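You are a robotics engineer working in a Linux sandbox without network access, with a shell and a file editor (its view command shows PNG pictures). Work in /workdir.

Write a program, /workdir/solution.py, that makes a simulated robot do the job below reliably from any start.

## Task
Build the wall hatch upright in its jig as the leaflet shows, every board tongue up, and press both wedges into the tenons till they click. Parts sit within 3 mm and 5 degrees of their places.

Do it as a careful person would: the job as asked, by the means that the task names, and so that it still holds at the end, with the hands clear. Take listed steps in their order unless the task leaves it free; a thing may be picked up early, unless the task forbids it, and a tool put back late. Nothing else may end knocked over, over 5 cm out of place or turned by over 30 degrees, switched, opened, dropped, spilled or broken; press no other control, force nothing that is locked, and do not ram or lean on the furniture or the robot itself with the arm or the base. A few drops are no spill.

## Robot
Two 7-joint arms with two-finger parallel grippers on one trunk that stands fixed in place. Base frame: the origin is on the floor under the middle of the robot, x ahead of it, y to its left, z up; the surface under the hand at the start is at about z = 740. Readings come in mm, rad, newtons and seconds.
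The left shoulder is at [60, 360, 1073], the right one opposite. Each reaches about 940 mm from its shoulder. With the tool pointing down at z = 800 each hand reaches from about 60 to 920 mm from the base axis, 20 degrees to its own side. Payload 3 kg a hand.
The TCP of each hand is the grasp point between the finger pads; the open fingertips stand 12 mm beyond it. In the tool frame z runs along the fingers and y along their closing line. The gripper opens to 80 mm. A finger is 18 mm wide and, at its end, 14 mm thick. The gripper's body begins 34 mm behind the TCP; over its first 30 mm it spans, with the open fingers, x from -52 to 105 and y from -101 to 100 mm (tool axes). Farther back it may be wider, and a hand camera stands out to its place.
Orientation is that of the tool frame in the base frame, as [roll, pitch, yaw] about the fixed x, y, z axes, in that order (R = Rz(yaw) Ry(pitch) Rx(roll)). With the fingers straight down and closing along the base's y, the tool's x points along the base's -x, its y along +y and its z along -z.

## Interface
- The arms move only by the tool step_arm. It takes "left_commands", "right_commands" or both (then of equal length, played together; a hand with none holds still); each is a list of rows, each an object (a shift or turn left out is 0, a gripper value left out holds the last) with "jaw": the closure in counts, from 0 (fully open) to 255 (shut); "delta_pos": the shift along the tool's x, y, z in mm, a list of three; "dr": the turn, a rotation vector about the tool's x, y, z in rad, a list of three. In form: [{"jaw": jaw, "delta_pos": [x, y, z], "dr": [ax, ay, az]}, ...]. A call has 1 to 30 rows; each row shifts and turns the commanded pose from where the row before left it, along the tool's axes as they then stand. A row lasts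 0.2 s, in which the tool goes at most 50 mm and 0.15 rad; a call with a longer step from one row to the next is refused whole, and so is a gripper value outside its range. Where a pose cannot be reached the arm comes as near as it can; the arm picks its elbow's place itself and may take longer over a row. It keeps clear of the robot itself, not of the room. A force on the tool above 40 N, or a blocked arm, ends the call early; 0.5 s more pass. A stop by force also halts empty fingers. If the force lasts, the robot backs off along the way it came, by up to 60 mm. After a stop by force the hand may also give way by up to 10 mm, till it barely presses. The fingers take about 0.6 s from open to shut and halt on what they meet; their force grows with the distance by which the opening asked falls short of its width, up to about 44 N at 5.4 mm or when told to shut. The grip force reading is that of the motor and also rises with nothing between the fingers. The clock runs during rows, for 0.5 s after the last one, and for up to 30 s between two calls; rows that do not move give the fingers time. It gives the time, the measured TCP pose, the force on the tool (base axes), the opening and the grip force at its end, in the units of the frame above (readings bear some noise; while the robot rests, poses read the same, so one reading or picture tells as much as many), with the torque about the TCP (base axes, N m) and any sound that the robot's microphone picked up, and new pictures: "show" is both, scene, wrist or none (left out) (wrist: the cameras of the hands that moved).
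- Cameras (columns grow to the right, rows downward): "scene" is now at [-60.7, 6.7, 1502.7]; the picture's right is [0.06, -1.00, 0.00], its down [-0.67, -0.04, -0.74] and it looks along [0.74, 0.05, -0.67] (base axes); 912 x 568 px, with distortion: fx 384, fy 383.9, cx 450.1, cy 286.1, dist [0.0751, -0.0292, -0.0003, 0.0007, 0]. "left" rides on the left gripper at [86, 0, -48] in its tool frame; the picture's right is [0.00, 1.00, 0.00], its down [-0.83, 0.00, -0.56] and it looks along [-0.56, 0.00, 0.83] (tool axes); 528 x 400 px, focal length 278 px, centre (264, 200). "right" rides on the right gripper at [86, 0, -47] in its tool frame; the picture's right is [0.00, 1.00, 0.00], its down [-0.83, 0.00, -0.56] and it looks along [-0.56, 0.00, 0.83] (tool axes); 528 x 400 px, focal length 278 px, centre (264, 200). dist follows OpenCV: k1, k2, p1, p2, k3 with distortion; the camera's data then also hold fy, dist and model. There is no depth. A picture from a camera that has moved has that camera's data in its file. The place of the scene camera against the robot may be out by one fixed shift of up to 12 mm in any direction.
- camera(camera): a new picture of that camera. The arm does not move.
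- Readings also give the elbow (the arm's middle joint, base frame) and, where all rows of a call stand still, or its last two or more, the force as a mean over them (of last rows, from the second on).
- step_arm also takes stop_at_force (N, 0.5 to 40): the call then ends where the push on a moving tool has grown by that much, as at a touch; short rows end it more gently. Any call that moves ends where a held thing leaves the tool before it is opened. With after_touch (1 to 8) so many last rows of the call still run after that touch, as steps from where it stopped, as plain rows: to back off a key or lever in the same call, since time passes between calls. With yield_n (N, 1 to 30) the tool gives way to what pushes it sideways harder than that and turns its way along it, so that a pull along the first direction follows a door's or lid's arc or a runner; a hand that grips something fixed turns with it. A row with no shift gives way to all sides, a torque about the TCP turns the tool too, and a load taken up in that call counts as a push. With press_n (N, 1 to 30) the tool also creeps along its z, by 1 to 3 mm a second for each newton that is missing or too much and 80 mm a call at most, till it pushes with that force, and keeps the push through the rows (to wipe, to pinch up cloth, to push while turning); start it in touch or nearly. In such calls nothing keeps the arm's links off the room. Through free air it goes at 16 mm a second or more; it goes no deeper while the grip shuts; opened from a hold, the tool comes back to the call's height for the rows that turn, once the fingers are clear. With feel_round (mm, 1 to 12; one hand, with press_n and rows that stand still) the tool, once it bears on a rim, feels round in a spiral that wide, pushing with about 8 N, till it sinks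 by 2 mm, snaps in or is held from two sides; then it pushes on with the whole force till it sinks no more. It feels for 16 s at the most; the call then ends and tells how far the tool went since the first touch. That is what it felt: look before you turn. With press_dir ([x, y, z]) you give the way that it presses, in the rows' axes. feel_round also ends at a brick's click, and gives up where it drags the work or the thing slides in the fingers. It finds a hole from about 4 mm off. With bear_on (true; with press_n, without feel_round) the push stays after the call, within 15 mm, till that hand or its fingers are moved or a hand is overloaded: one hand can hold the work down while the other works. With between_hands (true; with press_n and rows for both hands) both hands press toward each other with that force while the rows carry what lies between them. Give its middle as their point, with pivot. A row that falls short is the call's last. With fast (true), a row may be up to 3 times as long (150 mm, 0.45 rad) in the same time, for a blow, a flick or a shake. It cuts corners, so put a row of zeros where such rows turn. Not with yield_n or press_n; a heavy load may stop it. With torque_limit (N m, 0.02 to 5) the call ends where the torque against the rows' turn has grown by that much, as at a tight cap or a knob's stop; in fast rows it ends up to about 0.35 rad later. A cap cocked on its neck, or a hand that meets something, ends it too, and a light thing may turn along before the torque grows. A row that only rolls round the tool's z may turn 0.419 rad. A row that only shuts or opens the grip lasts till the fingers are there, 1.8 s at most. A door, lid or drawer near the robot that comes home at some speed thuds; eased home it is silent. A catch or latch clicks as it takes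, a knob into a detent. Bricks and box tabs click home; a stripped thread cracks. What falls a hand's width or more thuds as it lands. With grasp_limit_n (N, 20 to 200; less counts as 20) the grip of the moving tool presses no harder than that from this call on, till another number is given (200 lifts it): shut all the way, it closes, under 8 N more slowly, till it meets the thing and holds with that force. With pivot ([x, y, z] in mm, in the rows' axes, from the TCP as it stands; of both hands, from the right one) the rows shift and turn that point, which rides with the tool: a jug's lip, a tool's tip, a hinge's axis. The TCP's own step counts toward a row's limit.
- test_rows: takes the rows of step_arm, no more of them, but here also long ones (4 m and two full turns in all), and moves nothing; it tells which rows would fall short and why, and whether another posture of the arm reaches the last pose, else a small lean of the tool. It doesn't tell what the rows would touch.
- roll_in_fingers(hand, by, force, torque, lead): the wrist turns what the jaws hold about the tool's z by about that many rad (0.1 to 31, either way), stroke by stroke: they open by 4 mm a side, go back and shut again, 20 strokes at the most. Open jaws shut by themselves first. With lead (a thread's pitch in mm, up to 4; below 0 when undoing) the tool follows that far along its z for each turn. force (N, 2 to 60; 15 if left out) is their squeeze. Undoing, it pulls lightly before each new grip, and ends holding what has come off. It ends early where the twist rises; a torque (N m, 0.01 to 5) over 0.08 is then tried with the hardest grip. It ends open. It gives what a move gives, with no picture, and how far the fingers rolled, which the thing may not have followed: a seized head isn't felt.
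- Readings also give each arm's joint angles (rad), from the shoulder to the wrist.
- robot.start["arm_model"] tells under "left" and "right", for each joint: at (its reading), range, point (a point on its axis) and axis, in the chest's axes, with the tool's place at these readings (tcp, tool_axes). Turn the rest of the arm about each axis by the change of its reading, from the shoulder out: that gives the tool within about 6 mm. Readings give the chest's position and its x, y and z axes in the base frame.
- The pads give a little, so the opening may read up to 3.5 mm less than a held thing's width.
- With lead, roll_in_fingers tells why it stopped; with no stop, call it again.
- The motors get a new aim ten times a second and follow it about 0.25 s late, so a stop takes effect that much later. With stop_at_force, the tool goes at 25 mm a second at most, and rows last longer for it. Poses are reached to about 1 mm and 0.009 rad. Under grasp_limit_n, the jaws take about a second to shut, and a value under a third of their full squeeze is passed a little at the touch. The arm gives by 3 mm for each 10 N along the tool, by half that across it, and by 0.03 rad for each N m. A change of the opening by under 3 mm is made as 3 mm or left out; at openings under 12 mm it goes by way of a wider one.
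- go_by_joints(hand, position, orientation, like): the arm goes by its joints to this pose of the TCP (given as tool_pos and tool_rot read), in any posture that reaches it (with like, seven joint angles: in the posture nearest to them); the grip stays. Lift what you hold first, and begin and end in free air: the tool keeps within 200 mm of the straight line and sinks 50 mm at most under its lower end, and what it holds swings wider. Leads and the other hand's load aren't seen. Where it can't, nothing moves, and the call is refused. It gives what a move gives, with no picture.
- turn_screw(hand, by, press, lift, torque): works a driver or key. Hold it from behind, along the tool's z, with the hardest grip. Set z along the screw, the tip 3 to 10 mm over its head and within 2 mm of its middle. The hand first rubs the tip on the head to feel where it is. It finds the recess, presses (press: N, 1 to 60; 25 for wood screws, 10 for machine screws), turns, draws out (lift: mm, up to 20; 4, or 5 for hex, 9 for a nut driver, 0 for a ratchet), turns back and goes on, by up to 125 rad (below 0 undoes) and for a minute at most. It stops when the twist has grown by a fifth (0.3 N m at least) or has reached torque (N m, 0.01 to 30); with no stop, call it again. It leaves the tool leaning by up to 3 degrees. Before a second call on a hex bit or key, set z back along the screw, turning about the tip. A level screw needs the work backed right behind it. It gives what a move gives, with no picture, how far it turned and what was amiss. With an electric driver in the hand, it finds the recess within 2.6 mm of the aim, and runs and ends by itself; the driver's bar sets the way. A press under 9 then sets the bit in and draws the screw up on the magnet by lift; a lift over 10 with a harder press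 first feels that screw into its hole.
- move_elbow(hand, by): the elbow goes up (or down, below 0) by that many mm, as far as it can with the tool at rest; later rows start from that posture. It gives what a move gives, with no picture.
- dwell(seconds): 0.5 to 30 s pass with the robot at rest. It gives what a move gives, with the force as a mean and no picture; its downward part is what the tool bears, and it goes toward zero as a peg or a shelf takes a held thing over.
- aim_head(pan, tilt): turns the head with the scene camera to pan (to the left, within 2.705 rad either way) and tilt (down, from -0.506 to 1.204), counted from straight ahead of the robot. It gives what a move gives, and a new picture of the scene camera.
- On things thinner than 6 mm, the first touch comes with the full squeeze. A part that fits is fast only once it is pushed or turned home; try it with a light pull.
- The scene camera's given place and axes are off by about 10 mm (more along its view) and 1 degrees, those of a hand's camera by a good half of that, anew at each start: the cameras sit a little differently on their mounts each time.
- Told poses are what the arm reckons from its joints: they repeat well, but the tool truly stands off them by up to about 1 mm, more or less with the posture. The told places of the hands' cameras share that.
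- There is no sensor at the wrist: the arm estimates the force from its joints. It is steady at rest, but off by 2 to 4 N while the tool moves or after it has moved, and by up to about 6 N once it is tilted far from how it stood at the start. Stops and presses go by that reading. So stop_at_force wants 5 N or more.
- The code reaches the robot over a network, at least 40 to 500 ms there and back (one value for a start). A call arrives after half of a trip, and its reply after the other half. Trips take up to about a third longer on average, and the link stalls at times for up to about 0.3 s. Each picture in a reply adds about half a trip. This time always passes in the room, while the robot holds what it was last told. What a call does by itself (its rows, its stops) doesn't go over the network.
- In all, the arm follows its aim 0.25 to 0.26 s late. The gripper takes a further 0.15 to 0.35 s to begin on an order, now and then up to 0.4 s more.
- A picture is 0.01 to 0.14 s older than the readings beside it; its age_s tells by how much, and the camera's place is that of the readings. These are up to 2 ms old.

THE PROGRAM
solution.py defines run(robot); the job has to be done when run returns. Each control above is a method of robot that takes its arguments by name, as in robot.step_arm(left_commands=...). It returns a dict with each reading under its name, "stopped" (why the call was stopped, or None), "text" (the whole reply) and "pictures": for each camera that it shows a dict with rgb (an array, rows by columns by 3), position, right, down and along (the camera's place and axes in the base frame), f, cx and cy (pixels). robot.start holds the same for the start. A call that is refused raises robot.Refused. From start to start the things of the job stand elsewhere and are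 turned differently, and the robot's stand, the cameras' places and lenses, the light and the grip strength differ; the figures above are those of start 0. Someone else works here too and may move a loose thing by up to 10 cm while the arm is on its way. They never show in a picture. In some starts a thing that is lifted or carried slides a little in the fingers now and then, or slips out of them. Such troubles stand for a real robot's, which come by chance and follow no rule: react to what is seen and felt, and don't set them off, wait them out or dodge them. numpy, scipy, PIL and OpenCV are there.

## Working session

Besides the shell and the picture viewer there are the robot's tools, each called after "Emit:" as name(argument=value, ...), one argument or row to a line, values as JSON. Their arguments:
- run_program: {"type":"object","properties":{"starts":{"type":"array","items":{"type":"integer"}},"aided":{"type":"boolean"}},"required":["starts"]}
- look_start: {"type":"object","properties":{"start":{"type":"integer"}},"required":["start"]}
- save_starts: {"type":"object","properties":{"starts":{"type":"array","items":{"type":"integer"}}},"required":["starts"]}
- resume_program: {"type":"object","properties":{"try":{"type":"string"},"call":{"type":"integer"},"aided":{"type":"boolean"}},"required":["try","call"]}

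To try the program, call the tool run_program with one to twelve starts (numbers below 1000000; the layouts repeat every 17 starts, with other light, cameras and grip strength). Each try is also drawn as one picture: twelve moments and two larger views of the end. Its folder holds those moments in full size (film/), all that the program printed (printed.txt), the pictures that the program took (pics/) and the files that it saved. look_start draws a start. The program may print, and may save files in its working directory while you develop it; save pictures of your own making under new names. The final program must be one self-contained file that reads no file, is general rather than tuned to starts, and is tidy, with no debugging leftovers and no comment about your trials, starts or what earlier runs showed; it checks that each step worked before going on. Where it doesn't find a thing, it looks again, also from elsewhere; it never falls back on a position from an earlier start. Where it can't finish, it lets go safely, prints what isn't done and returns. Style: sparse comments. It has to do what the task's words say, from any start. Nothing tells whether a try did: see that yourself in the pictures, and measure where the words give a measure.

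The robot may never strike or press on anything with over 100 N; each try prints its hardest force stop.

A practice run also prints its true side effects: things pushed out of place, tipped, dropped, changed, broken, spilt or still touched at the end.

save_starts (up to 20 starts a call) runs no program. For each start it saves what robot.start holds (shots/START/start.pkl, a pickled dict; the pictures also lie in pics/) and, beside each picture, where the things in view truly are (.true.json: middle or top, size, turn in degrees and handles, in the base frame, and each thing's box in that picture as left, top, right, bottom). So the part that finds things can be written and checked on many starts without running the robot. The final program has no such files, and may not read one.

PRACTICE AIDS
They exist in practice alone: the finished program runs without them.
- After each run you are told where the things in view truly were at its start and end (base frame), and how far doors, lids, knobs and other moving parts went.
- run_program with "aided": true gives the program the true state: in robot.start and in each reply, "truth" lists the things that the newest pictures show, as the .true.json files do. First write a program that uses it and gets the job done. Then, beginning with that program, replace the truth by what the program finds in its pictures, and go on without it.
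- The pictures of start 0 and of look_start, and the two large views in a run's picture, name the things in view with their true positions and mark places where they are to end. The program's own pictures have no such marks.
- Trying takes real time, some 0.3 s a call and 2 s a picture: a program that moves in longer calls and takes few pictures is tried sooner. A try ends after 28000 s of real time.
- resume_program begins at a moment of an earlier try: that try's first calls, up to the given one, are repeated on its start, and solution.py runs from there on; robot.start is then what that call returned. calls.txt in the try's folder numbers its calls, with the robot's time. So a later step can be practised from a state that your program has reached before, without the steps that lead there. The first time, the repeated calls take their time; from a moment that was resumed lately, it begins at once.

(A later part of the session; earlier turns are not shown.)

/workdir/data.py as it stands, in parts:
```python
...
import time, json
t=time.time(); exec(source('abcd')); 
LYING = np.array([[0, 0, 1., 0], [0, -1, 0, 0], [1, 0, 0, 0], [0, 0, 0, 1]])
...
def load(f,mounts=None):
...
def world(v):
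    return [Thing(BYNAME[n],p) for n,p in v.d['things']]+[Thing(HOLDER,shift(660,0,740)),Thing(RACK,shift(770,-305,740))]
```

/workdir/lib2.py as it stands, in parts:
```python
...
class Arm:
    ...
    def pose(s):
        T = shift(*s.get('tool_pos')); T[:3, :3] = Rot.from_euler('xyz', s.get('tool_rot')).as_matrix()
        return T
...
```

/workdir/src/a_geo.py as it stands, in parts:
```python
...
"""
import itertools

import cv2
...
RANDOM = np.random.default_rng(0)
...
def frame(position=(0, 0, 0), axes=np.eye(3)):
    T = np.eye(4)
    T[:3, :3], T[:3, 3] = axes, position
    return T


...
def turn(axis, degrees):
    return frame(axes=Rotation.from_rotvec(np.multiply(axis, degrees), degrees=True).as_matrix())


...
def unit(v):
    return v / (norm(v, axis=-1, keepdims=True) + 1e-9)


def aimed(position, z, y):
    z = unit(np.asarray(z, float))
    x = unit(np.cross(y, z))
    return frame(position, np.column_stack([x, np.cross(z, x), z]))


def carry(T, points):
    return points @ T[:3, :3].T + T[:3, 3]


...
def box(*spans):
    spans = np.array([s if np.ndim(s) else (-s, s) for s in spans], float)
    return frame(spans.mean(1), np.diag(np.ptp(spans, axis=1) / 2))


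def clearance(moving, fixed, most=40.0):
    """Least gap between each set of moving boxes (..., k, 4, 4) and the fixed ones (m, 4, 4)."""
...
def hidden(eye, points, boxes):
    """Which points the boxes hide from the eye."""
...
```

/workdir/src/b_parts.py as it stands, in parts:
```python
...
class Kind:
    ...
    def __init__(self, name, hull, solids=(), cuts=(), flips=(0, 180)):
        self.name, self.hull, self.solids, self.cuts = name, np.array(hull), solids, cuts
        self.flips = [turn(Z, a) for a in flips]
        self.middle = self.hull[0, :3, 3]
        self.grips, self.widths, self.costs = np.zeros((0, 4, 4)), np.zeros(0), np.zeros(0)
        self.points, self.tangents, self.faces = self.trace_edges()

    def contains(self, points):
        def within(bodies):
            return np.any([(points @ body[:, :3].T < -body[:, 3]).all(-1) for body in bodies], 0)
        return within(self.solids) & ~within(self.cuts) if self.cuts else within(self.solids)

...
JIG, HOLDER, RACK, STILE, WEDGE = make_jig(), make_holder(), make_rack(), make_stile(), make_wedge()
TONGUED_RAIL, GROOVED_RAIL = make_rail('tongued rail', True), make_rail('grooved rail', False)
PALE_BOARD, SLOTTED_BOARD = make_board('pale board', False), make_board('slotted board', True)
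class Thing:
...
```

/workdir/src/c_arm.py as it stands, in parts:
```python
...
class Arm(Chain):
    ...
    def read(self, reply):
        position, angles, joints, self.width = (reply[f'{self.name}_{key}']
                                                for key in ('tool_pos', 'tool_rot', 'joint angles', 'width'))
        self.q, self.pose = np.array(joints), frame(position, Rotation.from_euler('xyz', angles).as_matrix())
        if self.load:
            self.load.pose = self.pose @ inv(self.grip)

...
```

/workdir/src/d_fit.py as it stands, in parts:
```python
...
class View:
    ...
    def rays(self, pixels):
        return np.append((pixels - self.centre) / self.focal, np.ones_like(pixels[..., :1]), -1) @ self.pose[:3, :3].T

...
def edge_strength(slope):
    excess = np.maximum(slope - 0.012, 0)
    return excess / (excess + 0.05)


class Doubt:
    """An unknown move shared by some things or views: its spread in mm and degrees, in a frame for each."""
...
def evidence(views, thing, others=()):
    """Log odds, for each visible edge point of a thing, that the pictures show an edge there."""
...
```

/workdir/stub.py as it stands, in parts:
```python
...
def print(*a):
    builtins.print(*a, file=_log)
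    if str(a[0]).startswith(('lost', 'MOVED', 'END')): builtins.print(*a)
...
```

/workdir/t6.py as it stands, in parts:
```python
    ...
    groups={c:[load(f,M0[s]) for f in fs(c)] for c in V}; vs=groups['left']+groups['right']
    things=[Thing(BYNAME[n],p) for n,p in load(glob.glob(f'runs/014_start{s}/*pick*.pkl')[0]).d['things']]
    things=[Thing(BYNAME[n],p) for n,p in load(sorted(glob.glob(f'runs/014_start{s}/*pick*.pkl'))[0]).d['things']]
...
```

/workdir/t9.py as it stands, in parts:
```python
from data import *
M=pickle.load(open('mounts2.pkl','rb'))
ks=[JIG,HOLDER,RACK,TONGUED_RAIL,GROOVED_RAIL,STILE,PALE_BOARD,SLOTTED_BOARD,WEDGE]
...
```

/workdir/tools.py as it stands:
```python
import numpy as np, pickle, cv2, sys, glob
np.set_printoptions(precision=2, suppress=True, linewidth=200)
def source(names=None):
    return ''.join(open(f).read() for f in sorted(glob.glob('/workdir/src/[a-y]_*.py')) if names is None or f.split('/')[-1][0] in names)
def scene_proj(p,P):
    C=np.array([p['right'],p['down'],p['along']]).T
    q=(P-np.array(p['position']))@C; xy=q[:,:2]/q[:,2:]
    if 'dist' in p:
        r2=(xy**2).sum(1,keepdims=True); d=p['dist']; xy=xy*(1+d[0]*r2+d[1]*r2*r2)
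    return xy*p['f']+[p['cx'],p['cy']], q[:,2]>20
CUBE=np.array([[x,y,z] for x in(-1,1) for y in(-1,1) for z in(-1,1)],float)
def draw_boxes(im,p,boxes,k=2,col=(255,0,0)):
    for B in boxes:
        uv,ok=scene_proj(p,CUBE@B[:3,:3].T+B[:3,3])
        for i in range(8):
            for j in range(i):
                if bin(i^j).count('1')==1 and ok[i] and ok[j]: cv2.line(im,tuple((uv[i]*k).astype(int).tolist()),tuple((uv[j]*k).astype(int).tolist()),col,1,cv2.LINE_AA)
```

View /workdir/v/a.png

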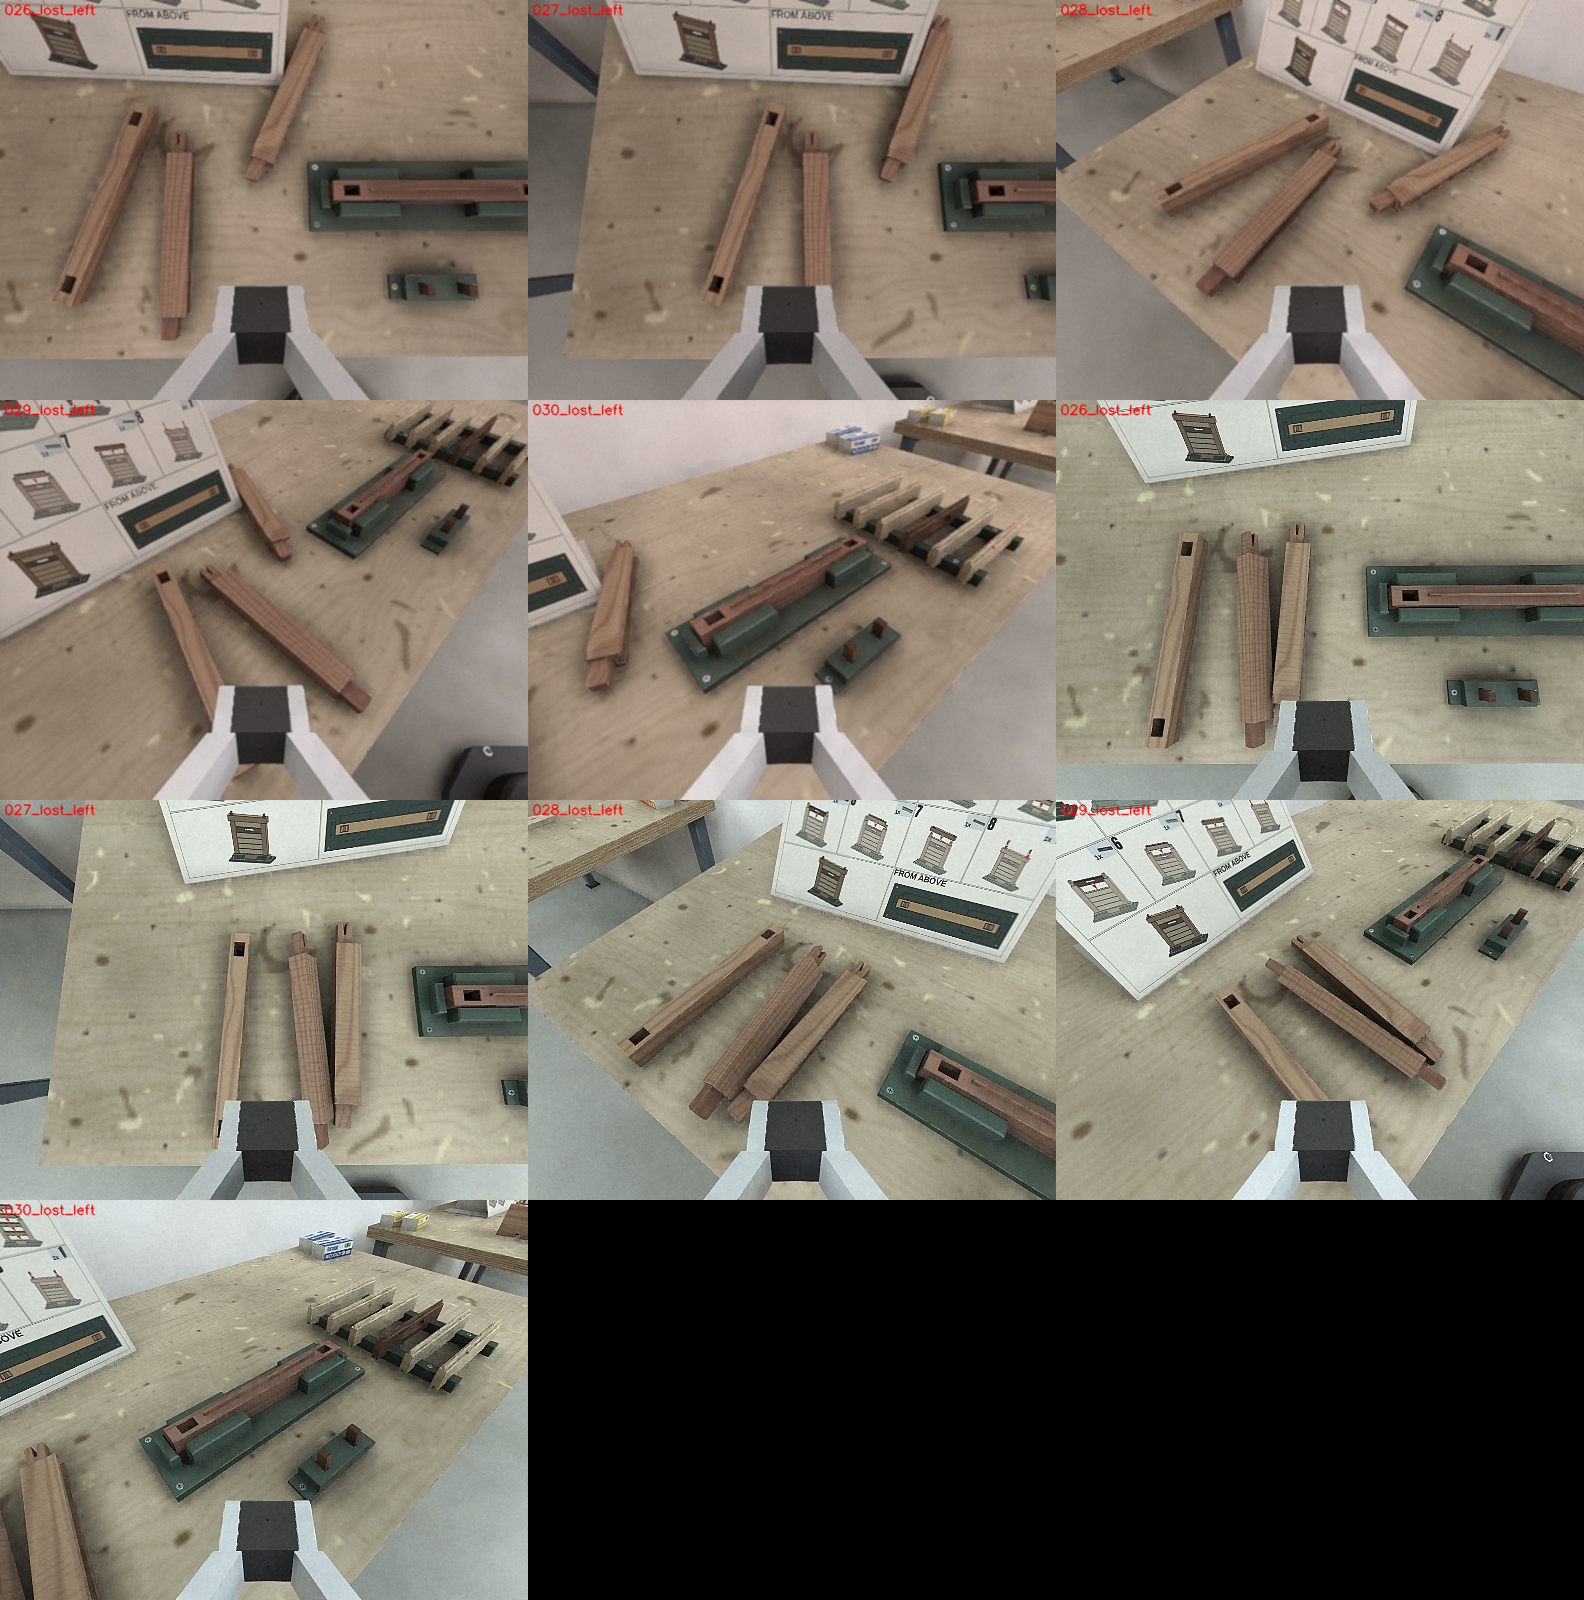

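```bash
cd /workdir && cat > src/e_find.py <<'E'


# ---------------------------------------------------------------- finding things

BINS = 12
OUTLOOKS = unit(RANDOM.normal(size=(300, 3)))


@functools.lru_cache(12)
def edge_maps(view):
    """How clear an edge is at each pixel, for each direction."""
    logs = np.log(view.smooth) @ CONTRASTS
    gx, gy = cv2.Sobel(logs, -1, 1, 0, scale=1 / 8), cv2.Sobel(logs, -1, 0, 1, scale=1 / 8)
    y, x = np.mgrid[-5:6, -5:6]
    maps = []
    for angle in np.arange(BINS) * np.pi / BINS:
        c, s = np.float32([np.cos(angle), np.sin(angle)])
        along, across = x * c + y * s, y * c - x * s
        streak = np.exp(-along ** 2 / 14 - across ** 2 / 0.4)
        a, b = (cv2.filter2D(g, -1, streak / streak.sum()) for g in (gx, gy))
        slope = np.sqrt(((b * c - a * s) ** 2).sum(2))
        ridge = slope >= cv2.dilate(slope, np.uint8((abs(along) < 0.6) & (abs(across) < 1.5)))
        strength = edge_strength(slope - 1.5 * np.sqrt(((a * c + b * s) ** 2).sum(2))) * ridge
        maps.append(np.log(MISS + 2.5 * cv2.GaussianBlur(cv2.dilate(strength, np.ones((3, 3))), (0, 0), 0.7)))
    rows, columns = np.mgrid[:view.size[1]:4, :view.size[0]:4]
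    far = view.pose[:3, 3] + 200 * view.rays(np.stack([columns, rows], -1).reshape(-1, 2))
    free = np.uint8(~hidden(view.pose[:3, 3], far, view.blockers)).reshape(rows.shape)
    return np.pad(np.array(maps) * cv2.resize(cv2.erode(free, np.ones((3, 3))), view.size), ((0, 0), (1, 1), (1, 1)))


def edge_odds(view, poses, points, tangents):
    """A quick look-up of the log odds of edges at some points, for each of many poses."""
    lens = np.array([[view.focal, 0, view.centre[0] + 1.5], [0, view.focal, view.centre[1] + 1.5], [0, 0, 1]])
    P = np.float32(lens @ (inv(view.pose) @ poses)[:, :3]).swapaxes(0, 1)
    (u, v, w), (du, dv, dw) = P[..., :3] @ np.float32(points.T) + P[..., 3:], P[..., :3] @ np.float32(tangents.T)
    u, v = u / w.clip(1), v / w.clip(1)
    bins = np.int32(cv2.phase(du - u * dw, dv - v * dw) * (BINS / np.pi) + 0.5) % BINS
    return edge_maps(view)[bins, np.int32(v.clip(0, view.size[1] + 1)), np.int32(u.clip(0, view.size[0] + 1))]


@functools.cache
def sketch(kind):
    """A few of a kind's edge points, with the short edges well represented, and from where each is seen."""
    lengthwise = abs(kind.tangents @ kind.length) > 0.9
    shown = np.array([~kind.contains(kind.points[:, None] + way * np.geomspace(0.3, 100, 9)[:, None]).any(1) for way in OUTLOOKS[:40]])
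    weights = shown.mean(0) ** 3 * np.where(lengthwise, 1.5 / lengthwise.sum(), 1 / (~lengthwise).sum())
    n = np.searchsorted(np.cumsum(weights), (np.arange(140) + 0.5) / 140 * weights.sum())
    shown = ~kind.contains(kind.points[n, None] + OUTLOOKS[:, None, None] * np.geomspace(0.3, 200, 16)[:, None]).any(2)
    return kind.points[n], kind.tangents[n], shown


def likeness(views, kind, poses):
    points, tangents, shown = sketch(kind)
    total = np.zeros(len(poses))
    for view, n in itertools.product(views, np.array_split(np.arange(len(poses)), 1 + len(poses) // 1500)):
        toward = ((view.pose[:3, 3] - poses[n, :3, 3])[:, None] @ poses[n, :3, :3])[:, 0] - kind.middle
        total[n] += (edge_odds(view, poses[n], points, tangents) * shown[(toward @ OUTLOOKS.T).argmax(1)]).sum(1)
    return total


def straight_edges(views, region):
    """Frames, z along the edge, on the straight edges that several pictures show within a box."""
    segments = {}
    for view in views:
        grey = np.uint8(np.clip(110 * np.log(view.smooth[..., 1] / 27), 0, 255))
        ends = cv2.createLineSegmentDetector().detect(grey)[0]
        ends = np.zeros((0, 2, 2)) if ends is None else ends.reshape(-1, 2, 2)
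        segments[view] = unit(view.rays(ends[norm(ends[:, 0] - ends[:, 1], axis=1) > 22]))
    lines = [np.zeros((0, 2, 3))]
    for a, b in itertools.permutations(views, 2):
        ours, theirs = (unit(np.cross(segments[view][:, 0], segments[view][:, 1])) for view in (a, b))
        i, j = np.nonzero(abs(ours @ theirs.T) < 0.98)
        depths = (theirs[j] @ (b.pose - a.pose)[:3, 3])[:, None] / ((segments[a][i] * theirs[j, None]).sum(2) + 1e-9)
        ends = a.pose[:3, 3] + depths[..., None] * segments[a][i]
        sides = (np.cross(segments[b][j], (ends.mean(1) - b.pose[:3, 3])[:, None]) * theirs[j, None]).sum(2)
        lines.append(ends[(sides[:, 0] > 0) & (sides[:, 1] < 0) & (abs(carry(inv(region), ends)) < 1).all((1, 2))
                          & (abs(norm(ends[:, 0] - ends[:, 1], axis=1) - 165) < 125)])
    lines = np.concatenate(lines)
    middles, ways = lines.mean(1), lines[:, 1] - lines[:, 0]
    stretched = np.zeros((len(lines), 4, 4))
    stretched[:, :3, 2], stretched[:, :3, 3], stretched[:, 3, 3] = ways, middles, 1
    merit = sum(edge_odds(view, stretched, np.linspace(-Z, Z, 16) * 0.55, np.tile(Z, (16, 1))).mean(1) for view in views) if len(lines) else []
    merit, ways, found = merit * norm(ways, axis=1) ** 0.5, unit(ways), []
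    while len(found) < 150 and merit.max(initial=0) > 0:
        i = merit.argmax()
        found.append(aimed(middles[i], ways[i], np.cross(Z + 1e-3, ways[i])))
        merit[(norm(np.cross(lines - middles[i], ways[i]), axis=2).max(1) < 3) & (norm(middles - middles[i], axis=1) < 120)] = 0
    return np.reshape(found, (-1, 4, 4))


def along_edges(kind, lines):
    """Poses that lay one of the kind's long edges on one of the lines."""
    body, across = kind.hull[0], np.cross(X, kind.length)
    corners = [aimed(carry(body, a * X + b * across), c * kind.length, X)
               for a in (1, -1) for b in (1, -1) for c in (1, -1)[:3 - len(kind.flips)]]
    rolls = np.array([turn(Z, roll) for roll in range(0, 360, 15)])
    return (lines[:, None, None] @ rolls[:, None] @ inv(corners)).reshape(-1, 4, 4)


def shaken(kind, poses, count, mm, degrees):
    """Each pose and count others near it; the spreads are along the part's axes."""
    moves = np.tile(np.eye(4), (len(poses), count + 1, 1, 1))
    draws = RANDOM.normal(size=(len(poses), count, 6)) * RANDOM.uniform(0, 1.3, (len(poses), count, 1))
    moves[:, 1:, :3, 3] = draws[..., :3] * mm
    moves[:, 1:, :3, :3] = Rotation.from_rotvec((draws[..., 3:] * degrees).reshape(-1, 3), degrees=True).as_matrix().reshape(-1, count, 3, 3)
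    return poses[:, None] @ frame(kind.middle) @ moves @ frame(-kind.middle)


def best_guesses(views, kind, poses, fixed, count):
    """Thins out and improves many rough poses of a kind, clear of the fixed boxes, down to a few distinct ones."""

    def rated(poses):
        flat = poses.reshape(-1, 4, 4)
        merit, free = np.full(len(flat), -1e9), clearance(flat[:, None] @ kind.hull[:1], fixed, 0.0) > -4
        if free.any():
            merit[free] = likeness(views, kind, flat[free])
        return merit.reshape(poses.shape[:-2])

    def best_of(poses, keep):
        merit = rated(poses)
        poses, merit, kept = poses[np.arange(len(poses)), merit.argmax(1)], merit.max(1), []
        marks = carry_all(poses, kind.middle + np.array([np.zeros(3), 0.4 * kind.size, -0.4 * kind.size]))
        while len(kept) < keep and merit.max(initial=-1e9) > -1e9:
            kept.append(merit.argmax())
            merit[norm(marks - marks[kept[-1]], axis=2).max(1) < 4] = -1e9
        return poses[kept]

    half = kind.size @ kind.length / 2
    turns = np.degrees(1.5 / np.where(kind.length, 20, half))
    slides = np.array([frame(kind.length * d) for d in np.arange(-0.8 * half, 0.8 * half, 3)])
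    poses = best_of(poses[:, None], 12 * count)
    for scale, keep in ((1, 4), (0.7, 2), (0.4, 1)):
        if len(poses):
            poses = best_of(poses[:, None] @ slides, 3 * keep * count)
            poses = best_of(shaken(kind, poses, 50, 1.2 * scale, turns * scale), keep * count)
    return poses


def carry_all(poses, points):
    return points @ poses[:, :3, :3].swapaxes(1, 2) + poses[:, None, :3, 3]
E
python - <<'E'
s=open('src/a_geo.py').read()
s=s.replace("import itertools\n","import functools\nimport itertools\n")
open('src/a_geo.py','w').write(s)
s=open('src/b_parts.py').read()
s=s.replace("""        self.middle = self.hull[0, :3, 3]
""","""        self.middle, self.size = self.hull[0, :3, 3], 2 * np.diag(self.hull[0])[:3]
        self.length = np.eye(3)[self.size.argmax()]
""")
open('src/b_parts.py','w').write(s)
E
sed -i "s/source('abcd')/source('abcde')/" data.py
cat > t10.py <<'E'
from data import *
M=pickle.load(open('mounts2.pkl','rb'))
def dist(kind,A,B):
    c=carry(kind.hull[0],CUBE); return min(norm(carry(A@f,c)-carry(B,c),axis=1).max() for f in kind.flips)
for s in map(int,sys.argv[1:]):
  for cam in ('left','right'):
    vs=[load(f,M[s]) for f in sorted(glob.glob(f'runs/014_start{s}/*over_{cam}.pkl'))]
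    T=world(load(sorted(glob.glob(f'runs/014_start{s}/*pick*.pkl'))[0]))
    t0=time.time(); [edge_maps(v) for v in vs]; t1=time.time()
    L=straight_edges(vs,box((560,1100),650,(735,1080))); t2=time.time(); print(s,cam,len(L),'lines %.1f %.1f'%(t1-t0,t2-t1))
    fixed=np.concatenate([[box((400,1300),900,(0,740))],T[0].boxes])
    for kind in ([TONGUED_RAIL,GROOVED_RAIL,STILE] if cam=='left' else [PALE_BOARD]):
        t0=time.time(); P=best_guesses(vs,kind,along_edges(kind,L),fixed,12)
        tr=[t for t in T if t.kind is kind or (kind is PALE_BOARD and t.kind is SLOTTED_BOARD)]
        print('  ',kind.name,'%.1fs'%(time.time()-t0),'truth',likeness(vs,kind,np.array([t.pose for t in tr])).round())
        print('     ',' '.join('%d(%d:%.0f)'%(m,*min(((i,dist(kind,p,t.pose)) for i,t in enumerate(tr)),key=lambda x:x[1])) for p,m in zip(P,likeness(vs,kind,P))))
E
python t10.py 2 3 7 11
```

```text
2 left 150 lines 0.8 0.1
   tongued rail 0.8s truth [109.]
      166(0:3) 125(0:8) 84(0:14) 78(0:44) 24(0:478) 12(0:483) 12(0:486) 9(0:432) 7(0:618) 7(0:435) 7(0:442) 7(0:449)
   grooved rail 0.7s truth [114.]
      162(0:287) 116(0:289) 106(0:313) 102(0:314) 30(0:385) 30(0:451) 20(0:315) 15(0:331) 15(0:420) 15(0:418) 11(0:487) 9(0:483)
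   stile 1.0s truth [ 85. 101.]
      115(1:1) 92(0:2) 70(1:219) 67(0:5) 65(1:44) 56(0:101) 52(1:45) 47(0:44) 45(0:221) 43(0:249) 21(0:100) 9(0:433)
2 right 150 lines 0.8 0.1
   pale board 0.7s truth [ 23.  25.  61.  19. 142.  12.]
      180(4:3) 164(4:9) 163(4:8) 158(4:3) 144(4:10) 126(4:9) 125(4:12) 121(4:7) 117(4:12) 111(4:10) 108(4:40) 104(4:10)
3 left 150 lines 0.8 0.2
   tongued rail 0.6s truth [223.]
      247(0:4) 212(0:5) 189(0:6) 106(0:44) 101(0:17) 98(0:45) 93(0:7) 83(0:280) 80(0:281) 70(0:385) 65(0:252) 62(0:377)
   grooved rail 0.6s truth [120.]
      223(0:254) 175(0:3) 143(0:253) 138(0:259) 133(0:281) 132(0:283) 113(0:280) 111(0:419) 104(0:424) 95(0:45) 90(0:44) 81(0:415)
   stile 0.9s truth [151. 136.]
      166(0:2) 165(1:2) 124(1:5) 123(0:220) 123(1:220) 106(1:44) 103(0:44) 102(1:221) 79(0:109) 74(1:10) 71(1:46) 69(1:130)
3 right 150 lines 0.8 0.1
   pale board 0.6s truth [-22. -27.  17. -45. 106. -96.]
      152(4:3) 150(4:7) 100(4:4) 44(4:17) 44(2:510) 35(4:19) 34(4:517) 30(1:6) 26(3:471) 24(1:10) 20(3:465) 19(4:53)
7 left 150 lines 0.8 0.1
   tongued rail 0.6s truth [167.]
      198(0:3) 75(0:46) 30(0:266) 22(0:181) 7(0:455) 5(0:492) 5(0:442) 5(0:514) 4(0:463) 4(0:468) 3(0:491) 3(0:483)
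   grooved rail 0.6s truth [28.]
      156(0:238) 114(0:266) 110(0:4) 90(0:267) 31(0:45) 24(0:117) 24(0:376) 21(0:488) 18(0:448) 18(0:553) 10(0:517) 10(0:361)
   stile 0.9s truth [84. 87.]
      117(1:3) 88(0:3) 84(0:4) 71(1:222) 69(1:6) 67(1:46) 55(1:221) 53(0:135) 50(0:44) 48(0:221) 47(0:7) 30(1:242)
7 right 150 lines 0.8 0.1
   pale board 0.5s truth [ 29.  40.  39.   7. 124. -43.]
      189(4:10) 151(4:7) 148(4:9) 140(4:14) 117(4:14) 93(4:22) 80(4:19) 79(1:4) 78(2:12) 75(3:15) 71(2:10) 70(1:11)
11 left 150 lines 0.8 0.1
   tongued rail 0.6s truth [237.]
      269(0:4) 267(0:3) 221(0:7) 119(0:45) 112(0:45) 98(0:45) 96(0:16) 79(0:22) 73(0:22) 72(0:25) 57(0:32) 56(0:39)
   grooved rail 0.6s truth [118.]
      251(0:235) 249(0:235) 164(0:263) 161(0:240) 148(0:263) 146(0:240) 99(0:266) 90(0:234) 84(0:264) 83(0:485) 80(0:489) 70(0:137)
   stile 0.8s truth [154. 158.]
      166(1:2) 163(0:3) 117(0:5) 116(0:221) 116(1:219) 113(1:44) 109(0:108) 98(0:45) 96(0:47) 94(0:108) 87(0:245) 73(0:276)
11 right 150 lines 0.8 0.1
   pale board 0.5s truth [ 19.  -3.  37.  -7. 129. -27.]
      168(4:6) 149(4:3) 138(4:10) 107(4:10) 92(4:11) 78(4:41) 65(4:44) 65(4:16) 64(2:7) 55(1:4) 54(4:23) 53(3:12)
```

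```bash
cd /workdir && cat > t11.py <<'E'
from data import *
M=pickle.load(open('mounts2.pkl','rb'))
def variants(kind):
    a=[X,Y,Z]; out=[np.eye(4),turn(X,180)]+([turn(Y,180),turn(Z,180)] if len(kind.flips)==1 else [])
    return [frame(kind.middle)@o@frame(-kind.middle) for o in out]
def asbar(kind): return (np.eye(4) if kind is not STILE else np.array([[1,0,0,0],[0,0,1,0],[0,-1,0,0],[0,0,0,1.]])) @ frame(-(kind.middle))
for s in map(int,sys.argv[1:]):
    vs=[load(f,M[s]) for f in sorted(glob.glob(f'runs/014_start{s}/*over_left.pkl'))]
    T=world(load(sorted(glob.glob(f'runs/014_start{s}/*pick*.pkl'))[0]))
    bars=[t for t in T if t.kind in(STILE,TONGUED_RAIL,GROOVED_RAIL)]
    fit(vs,bars+T[:1],[Doubt((.6,.1),(v,v.tool)) for v in vs]+[Doubt((1,.5),(t,frame(t.middle))) for t in bars],T,tries=1)
    for t in bars:
        row=[]
        for kind in (TONGUED_RAIL,GROOVED_RAIL,STILE):
            for V in variants(kind):
                u=Thing(kind,t.pose@inv(asbar(t.kind))@asbar(kind)@V); O=[o for o in T if o is not t]
                fit(vs,[u],[Doubt((1.5,.7),(u,frame(u.middle)))],O,tries=1); e=evidence(vs,u,O)
                row.append('%4d/%.2f'%(e.sum(),e.mean()))
            row.append('|')
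        print(s,t.kind.name[:5],*row)
E
time python t11.py 2 3 4 5 7 11
```

```text
2 tongu 1219/1.03  729/1.15 |  724/1.12  976/0.98 |  464/0.76  441/0.47  467/0.81  448/0.47 |
2 groov  378/0.33  629/0.99 |  629/0.99  466/0.47 |  383/0.64  307/0.33  365/0.63  330/0.35 |
2 stile  347/0.39  326/0.40 |  471/0.65  364/0.51 |  764/1.05  435/0.57  657/0.89  471/0.63 |
2 stile  366/0.46  248/0.31 |  255/0.38  364/0.54 |  646/0.96  450/0.64  552/0.79  496/0.71 |
3 tongu 1462/1.17  865/1.31 |  857/1.30 1150/1.11 |  561/0.91  564/0.57  563/0.92  559/0.55 |
3 groov  615/0.48  836/1.25 |  840/1.24  603/0.59 |  508/0.83  472/0.47  499/0.83  477/0.47 |
3 stile  532/0.59  481/0.58 |  605/0.84  476/0.65 |  911/1.25  602/0.77  807/1.10  621/0.81 |
3 stile  509/0.63  477/0.53 |  446/0.62  546/0.75 |  859/1.16  617/0.81  760/1.01  660/0.88 |
4 tongu 1424/1.18  799/1.28 |  802/1.26 1139/1.12 |  532/0.92  576/0.58  552/0.94  616/0.63 |
4 groov  453/0.37  742/1.14 |  741/1.14  570/0.56 |  520/0.86  492/0.50  507/0.85  510/0.52 |
4 stile  426/0.45  429/0.49 |  605/0.80  472/0.62 |  921/1.22  584/0.72  823/1.06  604/0.77 |
4 stile  500/0.59  461/0.52 |  429/0.59  570/0.78 |  827/1.12  589/0.78  709/0.94  641/0.87 |
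5 tongu 1306/1.15  759/1.25 |  758/1.25  981/1.04 |  531/0.96  484/0.54  517/0.94  506/0.56 |
5 groov  394/0.34  649/1.06 |  658/1.06  481/0.50 |  429/0.76  384/0.42  424/0.76  392/0.42 |
5 stile  382/0.45  356/0.45 |  485/0.70  390/0.56 |  786/1.12  464/0.63  687/0.97  490/0.68 |
5 stile  424/0.52  365/0.46 |  365/0.53  473/0.68 |  738/1.05  512/0.72  622/0.88  538/0.76 |
7 tongu 1076/0.96  634/1.10 |  621/1.09  827/0.88 |  435/0.81  412/0.46  442/0.84  383/0.42 |
7 groov  319/0.27  605/0.99 |  603/0.98  425/0.44 |  428/0.75  381/0.41  440/0.78  397/0.43 |
7 stile  309/0.38  320/0.42 |  413/0.62  305/0.46 |  665/0.99  394/0.56  578/0.86  419/0.61 |
7 stile  435/0.52  289/0.34 |  313/0.45  393/0.56 |  685/0.96  447/0.61  568/0.78  476/0.66 |
11 tongu 1460/1.20  830/1.32 |  831/1.31 1037/1.04 |  577/0.97  603/0.63  591/1.01  620/0.64 |
11 groov  517/0.42  769/1.19 |  763/1.18  599/0.58 |  511/0.85  476/0.48  519/0.88  477/0.48 |
11 stile  543/0.59  491/0.58 |  563/0.76  477/0.65 |  894/1.19  582/0.74  785/1.03  597/0.77 |
11 stile  590/0.66  476/0.54 |  444/0.59  587/0.78 |  869/1.16  626/0.81  746/0.97  673/0.89 |
real	0m13.992s
user	0m15.890s
sys	0m0.088s
```

```bash
cd /workdir && for s in 2 4 5 6 9 12 13; do echo "== $s"; grep -B3 END runs/014_start$s/log.txt | sed -E 's/ +/ /g; s/\[ /[/g' | cut -c1-420; tail -1 runs/014_start$s/calls.txt | cut -c1-400; done
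```

```text
== 2
214 364.8 r s [794.7 -298.5 829.8] [-0.3 0.5 -0.2] w 11.6 [-0.7, -0.9, -1.3] [0.16 0.91 -0.04 1.3 -0.28 0.98 -1.27] 
215 368.4 r J [831.6 -299.9 1098.4] [-0. 0.3 -0.3] w 11.6 [-0.6, -0.8, -1.7] [0.22 0.69 -0.23 1.03 0.15 1.27 0.51] dq 0.06 
216 368.4 r J [831.6 -299.9 1098.4] [61. -256.9 -75.7] w 11.6 [-0.6, -0.8, -1.7] [0.22 0.69 -0.23 1.03 0.15 1.27 0.51] dq 1.46 
END a move of the right arm was refused: it found no way there; nothing moved
215 368.4 s go_by_joints
== 4
203 392.1 r J [837.1 -292.8 972.5] [-0.2 0.1 -0.3] w 11.6 [-1.2, -0.6, 0.6] [0.23 0.79 -0.15 1.19 -0.15 1.06 -0.2 ] dq 0.01 
204 394.6 r J [849.7 -276.9 1125.7] [-0. -0.2 0.1] w 11.6 [-2.0, -1.6, -0.2] [0.33 0.68 -0.3 1.07 0.01 1.13 0.87] dq 0.05 
205 394.6 r J [849.7 -276.9 1125.7] [118.2 -290. -47.2] w 11.6 [-2.0, -1.6, -0.2] [0.33 0.68 -0.3 1.07 0.01 1.13 0.87] dq 1.00 
END a move of the right arm was refused: it found no way there; nothing moved
204 394.6 s go_by_joints
== 5
153 246.5 r s [695. -304.5 830.2] [0. 0.5 0.2] w 11.5 [0.6, -0.1, -2.7] [0.19 0.62 -0.07 1.83 -0.32 0.75 -1.19] 
154 249.3 r J [795.9 -198.5 1161.4] [0.1 0.1 0.7] w 11.5 [-0.4, 0.3, -2.7] [0.3 0.37 -0.09 1.49 0. 0.82 -0.12] dq 0.04 
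155 249.3 r J [795.9 -198.5 1161.4] [70.7 -229. 80.3] w 11.5 [-0.4, 0.3, -2.7] [0.3 0.37 -0.09 1.49 0. 0.82 -0.12] dq 1.91 
END a move of the right arm was refused: it found no way there; nothing moved
154 249.3 s go_by_joints
== 6
157 280.3 r s [785.5 -115.5 1047.9] [0. 0.5 31.9] w 13.8 [0.5, 0.3, -0.6] [0.3 0.81 0.04 0.91 -0.02 1.42 -1.23] {'stopped in row 2 (right hand)': "the force on the tool changed by as much as was asked; the commanded pose now lies on the row's line, as far along as the tool got"}
 insert right stile fall 0 short 28.9 [0.5, 0.3, -0.6]
158 281.6 r s [785.8 -116.8 1052.1] [0.3 -0.8 -0.9] w 13.8 [-0.1, 0.8, -1.1] [0.3 0.81 0.04 0.9 -0.02 1.44 -1.24] 
END the right stile does not go in
158 281.6 s step_arm
== 9
96 200.3 r J [469.8 -7.9 787.8] [-1.4 0.5 -0.9] w 80.0 [0.7, 0.7, -0.2] [0.2 0.57 0.44 2.43 -0.04 -0.17 -0.14] dq 0.02 
97 202.6 r J [345.1 5.6 656.1] [-0.5 -0.8 -0.6] w 80.0 [0.0, 0.6, 1.4] [0.65 0.82 0.26 2.12 -0.88 0.65 -0.18] dq 0.01 
98 202.6 r J [345.1 5.6 656.1] [-94.5 -69.1 -39.4] w 80.0 [0.0, 0.6, 1.4] [0.65 0.82 0.26 2.12 -0.88 0.65 -0.18] dq 0.83 
END a move of the right arm was refused: it found no way there; nothing moved
97 202.6 s go_by_joints
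== 12
116 200.9 l J [687.7 294.2 997.7] [0.3 -0.5 0.4] w 33.5 [2.0, -1.0, -2.3] [-0.05 0.39 -0.09 1.9 1.19 1.25 -1.7 ] dq 0.03 
117 202.3 l J [641.5 74.4 973.8] [0.4 0.2 -0.5] w 33.5 [2.4, -1.3, -2.2] [0.15 0.35 0.14 2.05 1.55 0.9 -2.03] dq 0.02 
118 203.3 l J [628.4 14.5 990.6] [-0.2 -0.2 0. ] w 33.5 [2.9, -0.7, -2.0] [0.18 0.38 0.2 2. 1.61 0.95 -2.06] dq 0.05 
END no free way for the right arm
118 203.3 s go_by_joints
== 13
291 533.5 r J [489.8 -429.6 1070. ] [-0.2 0.4 0. ] w 23.5 [0.2, 1.1, 0.7] [-0.03 -0.34 -0.12 2.43 -0.05 1.04 -0.13] dq 0.01 
292 537.1 l J [896.9 358.3 1120.9] [0.2 -0.3 0.6] w 25.8 [0.1, 0.3, -1.0] [0.03 0.93 -0.09 0.61 0.12 1.26 1.38] dq 0.05 
293 537.1 l J [896.9 358.3 1120.9] [111.9 333.3 42.9] w 25.8 [0.1, 0.3, -1.0] [0.03 0.93 -0.09 0.61 0.12 1.26 1.38] dq 0.50 
END a move of the left arm was refused: it found no way there; nothing moved
292 537.1 s go_by_joints
```

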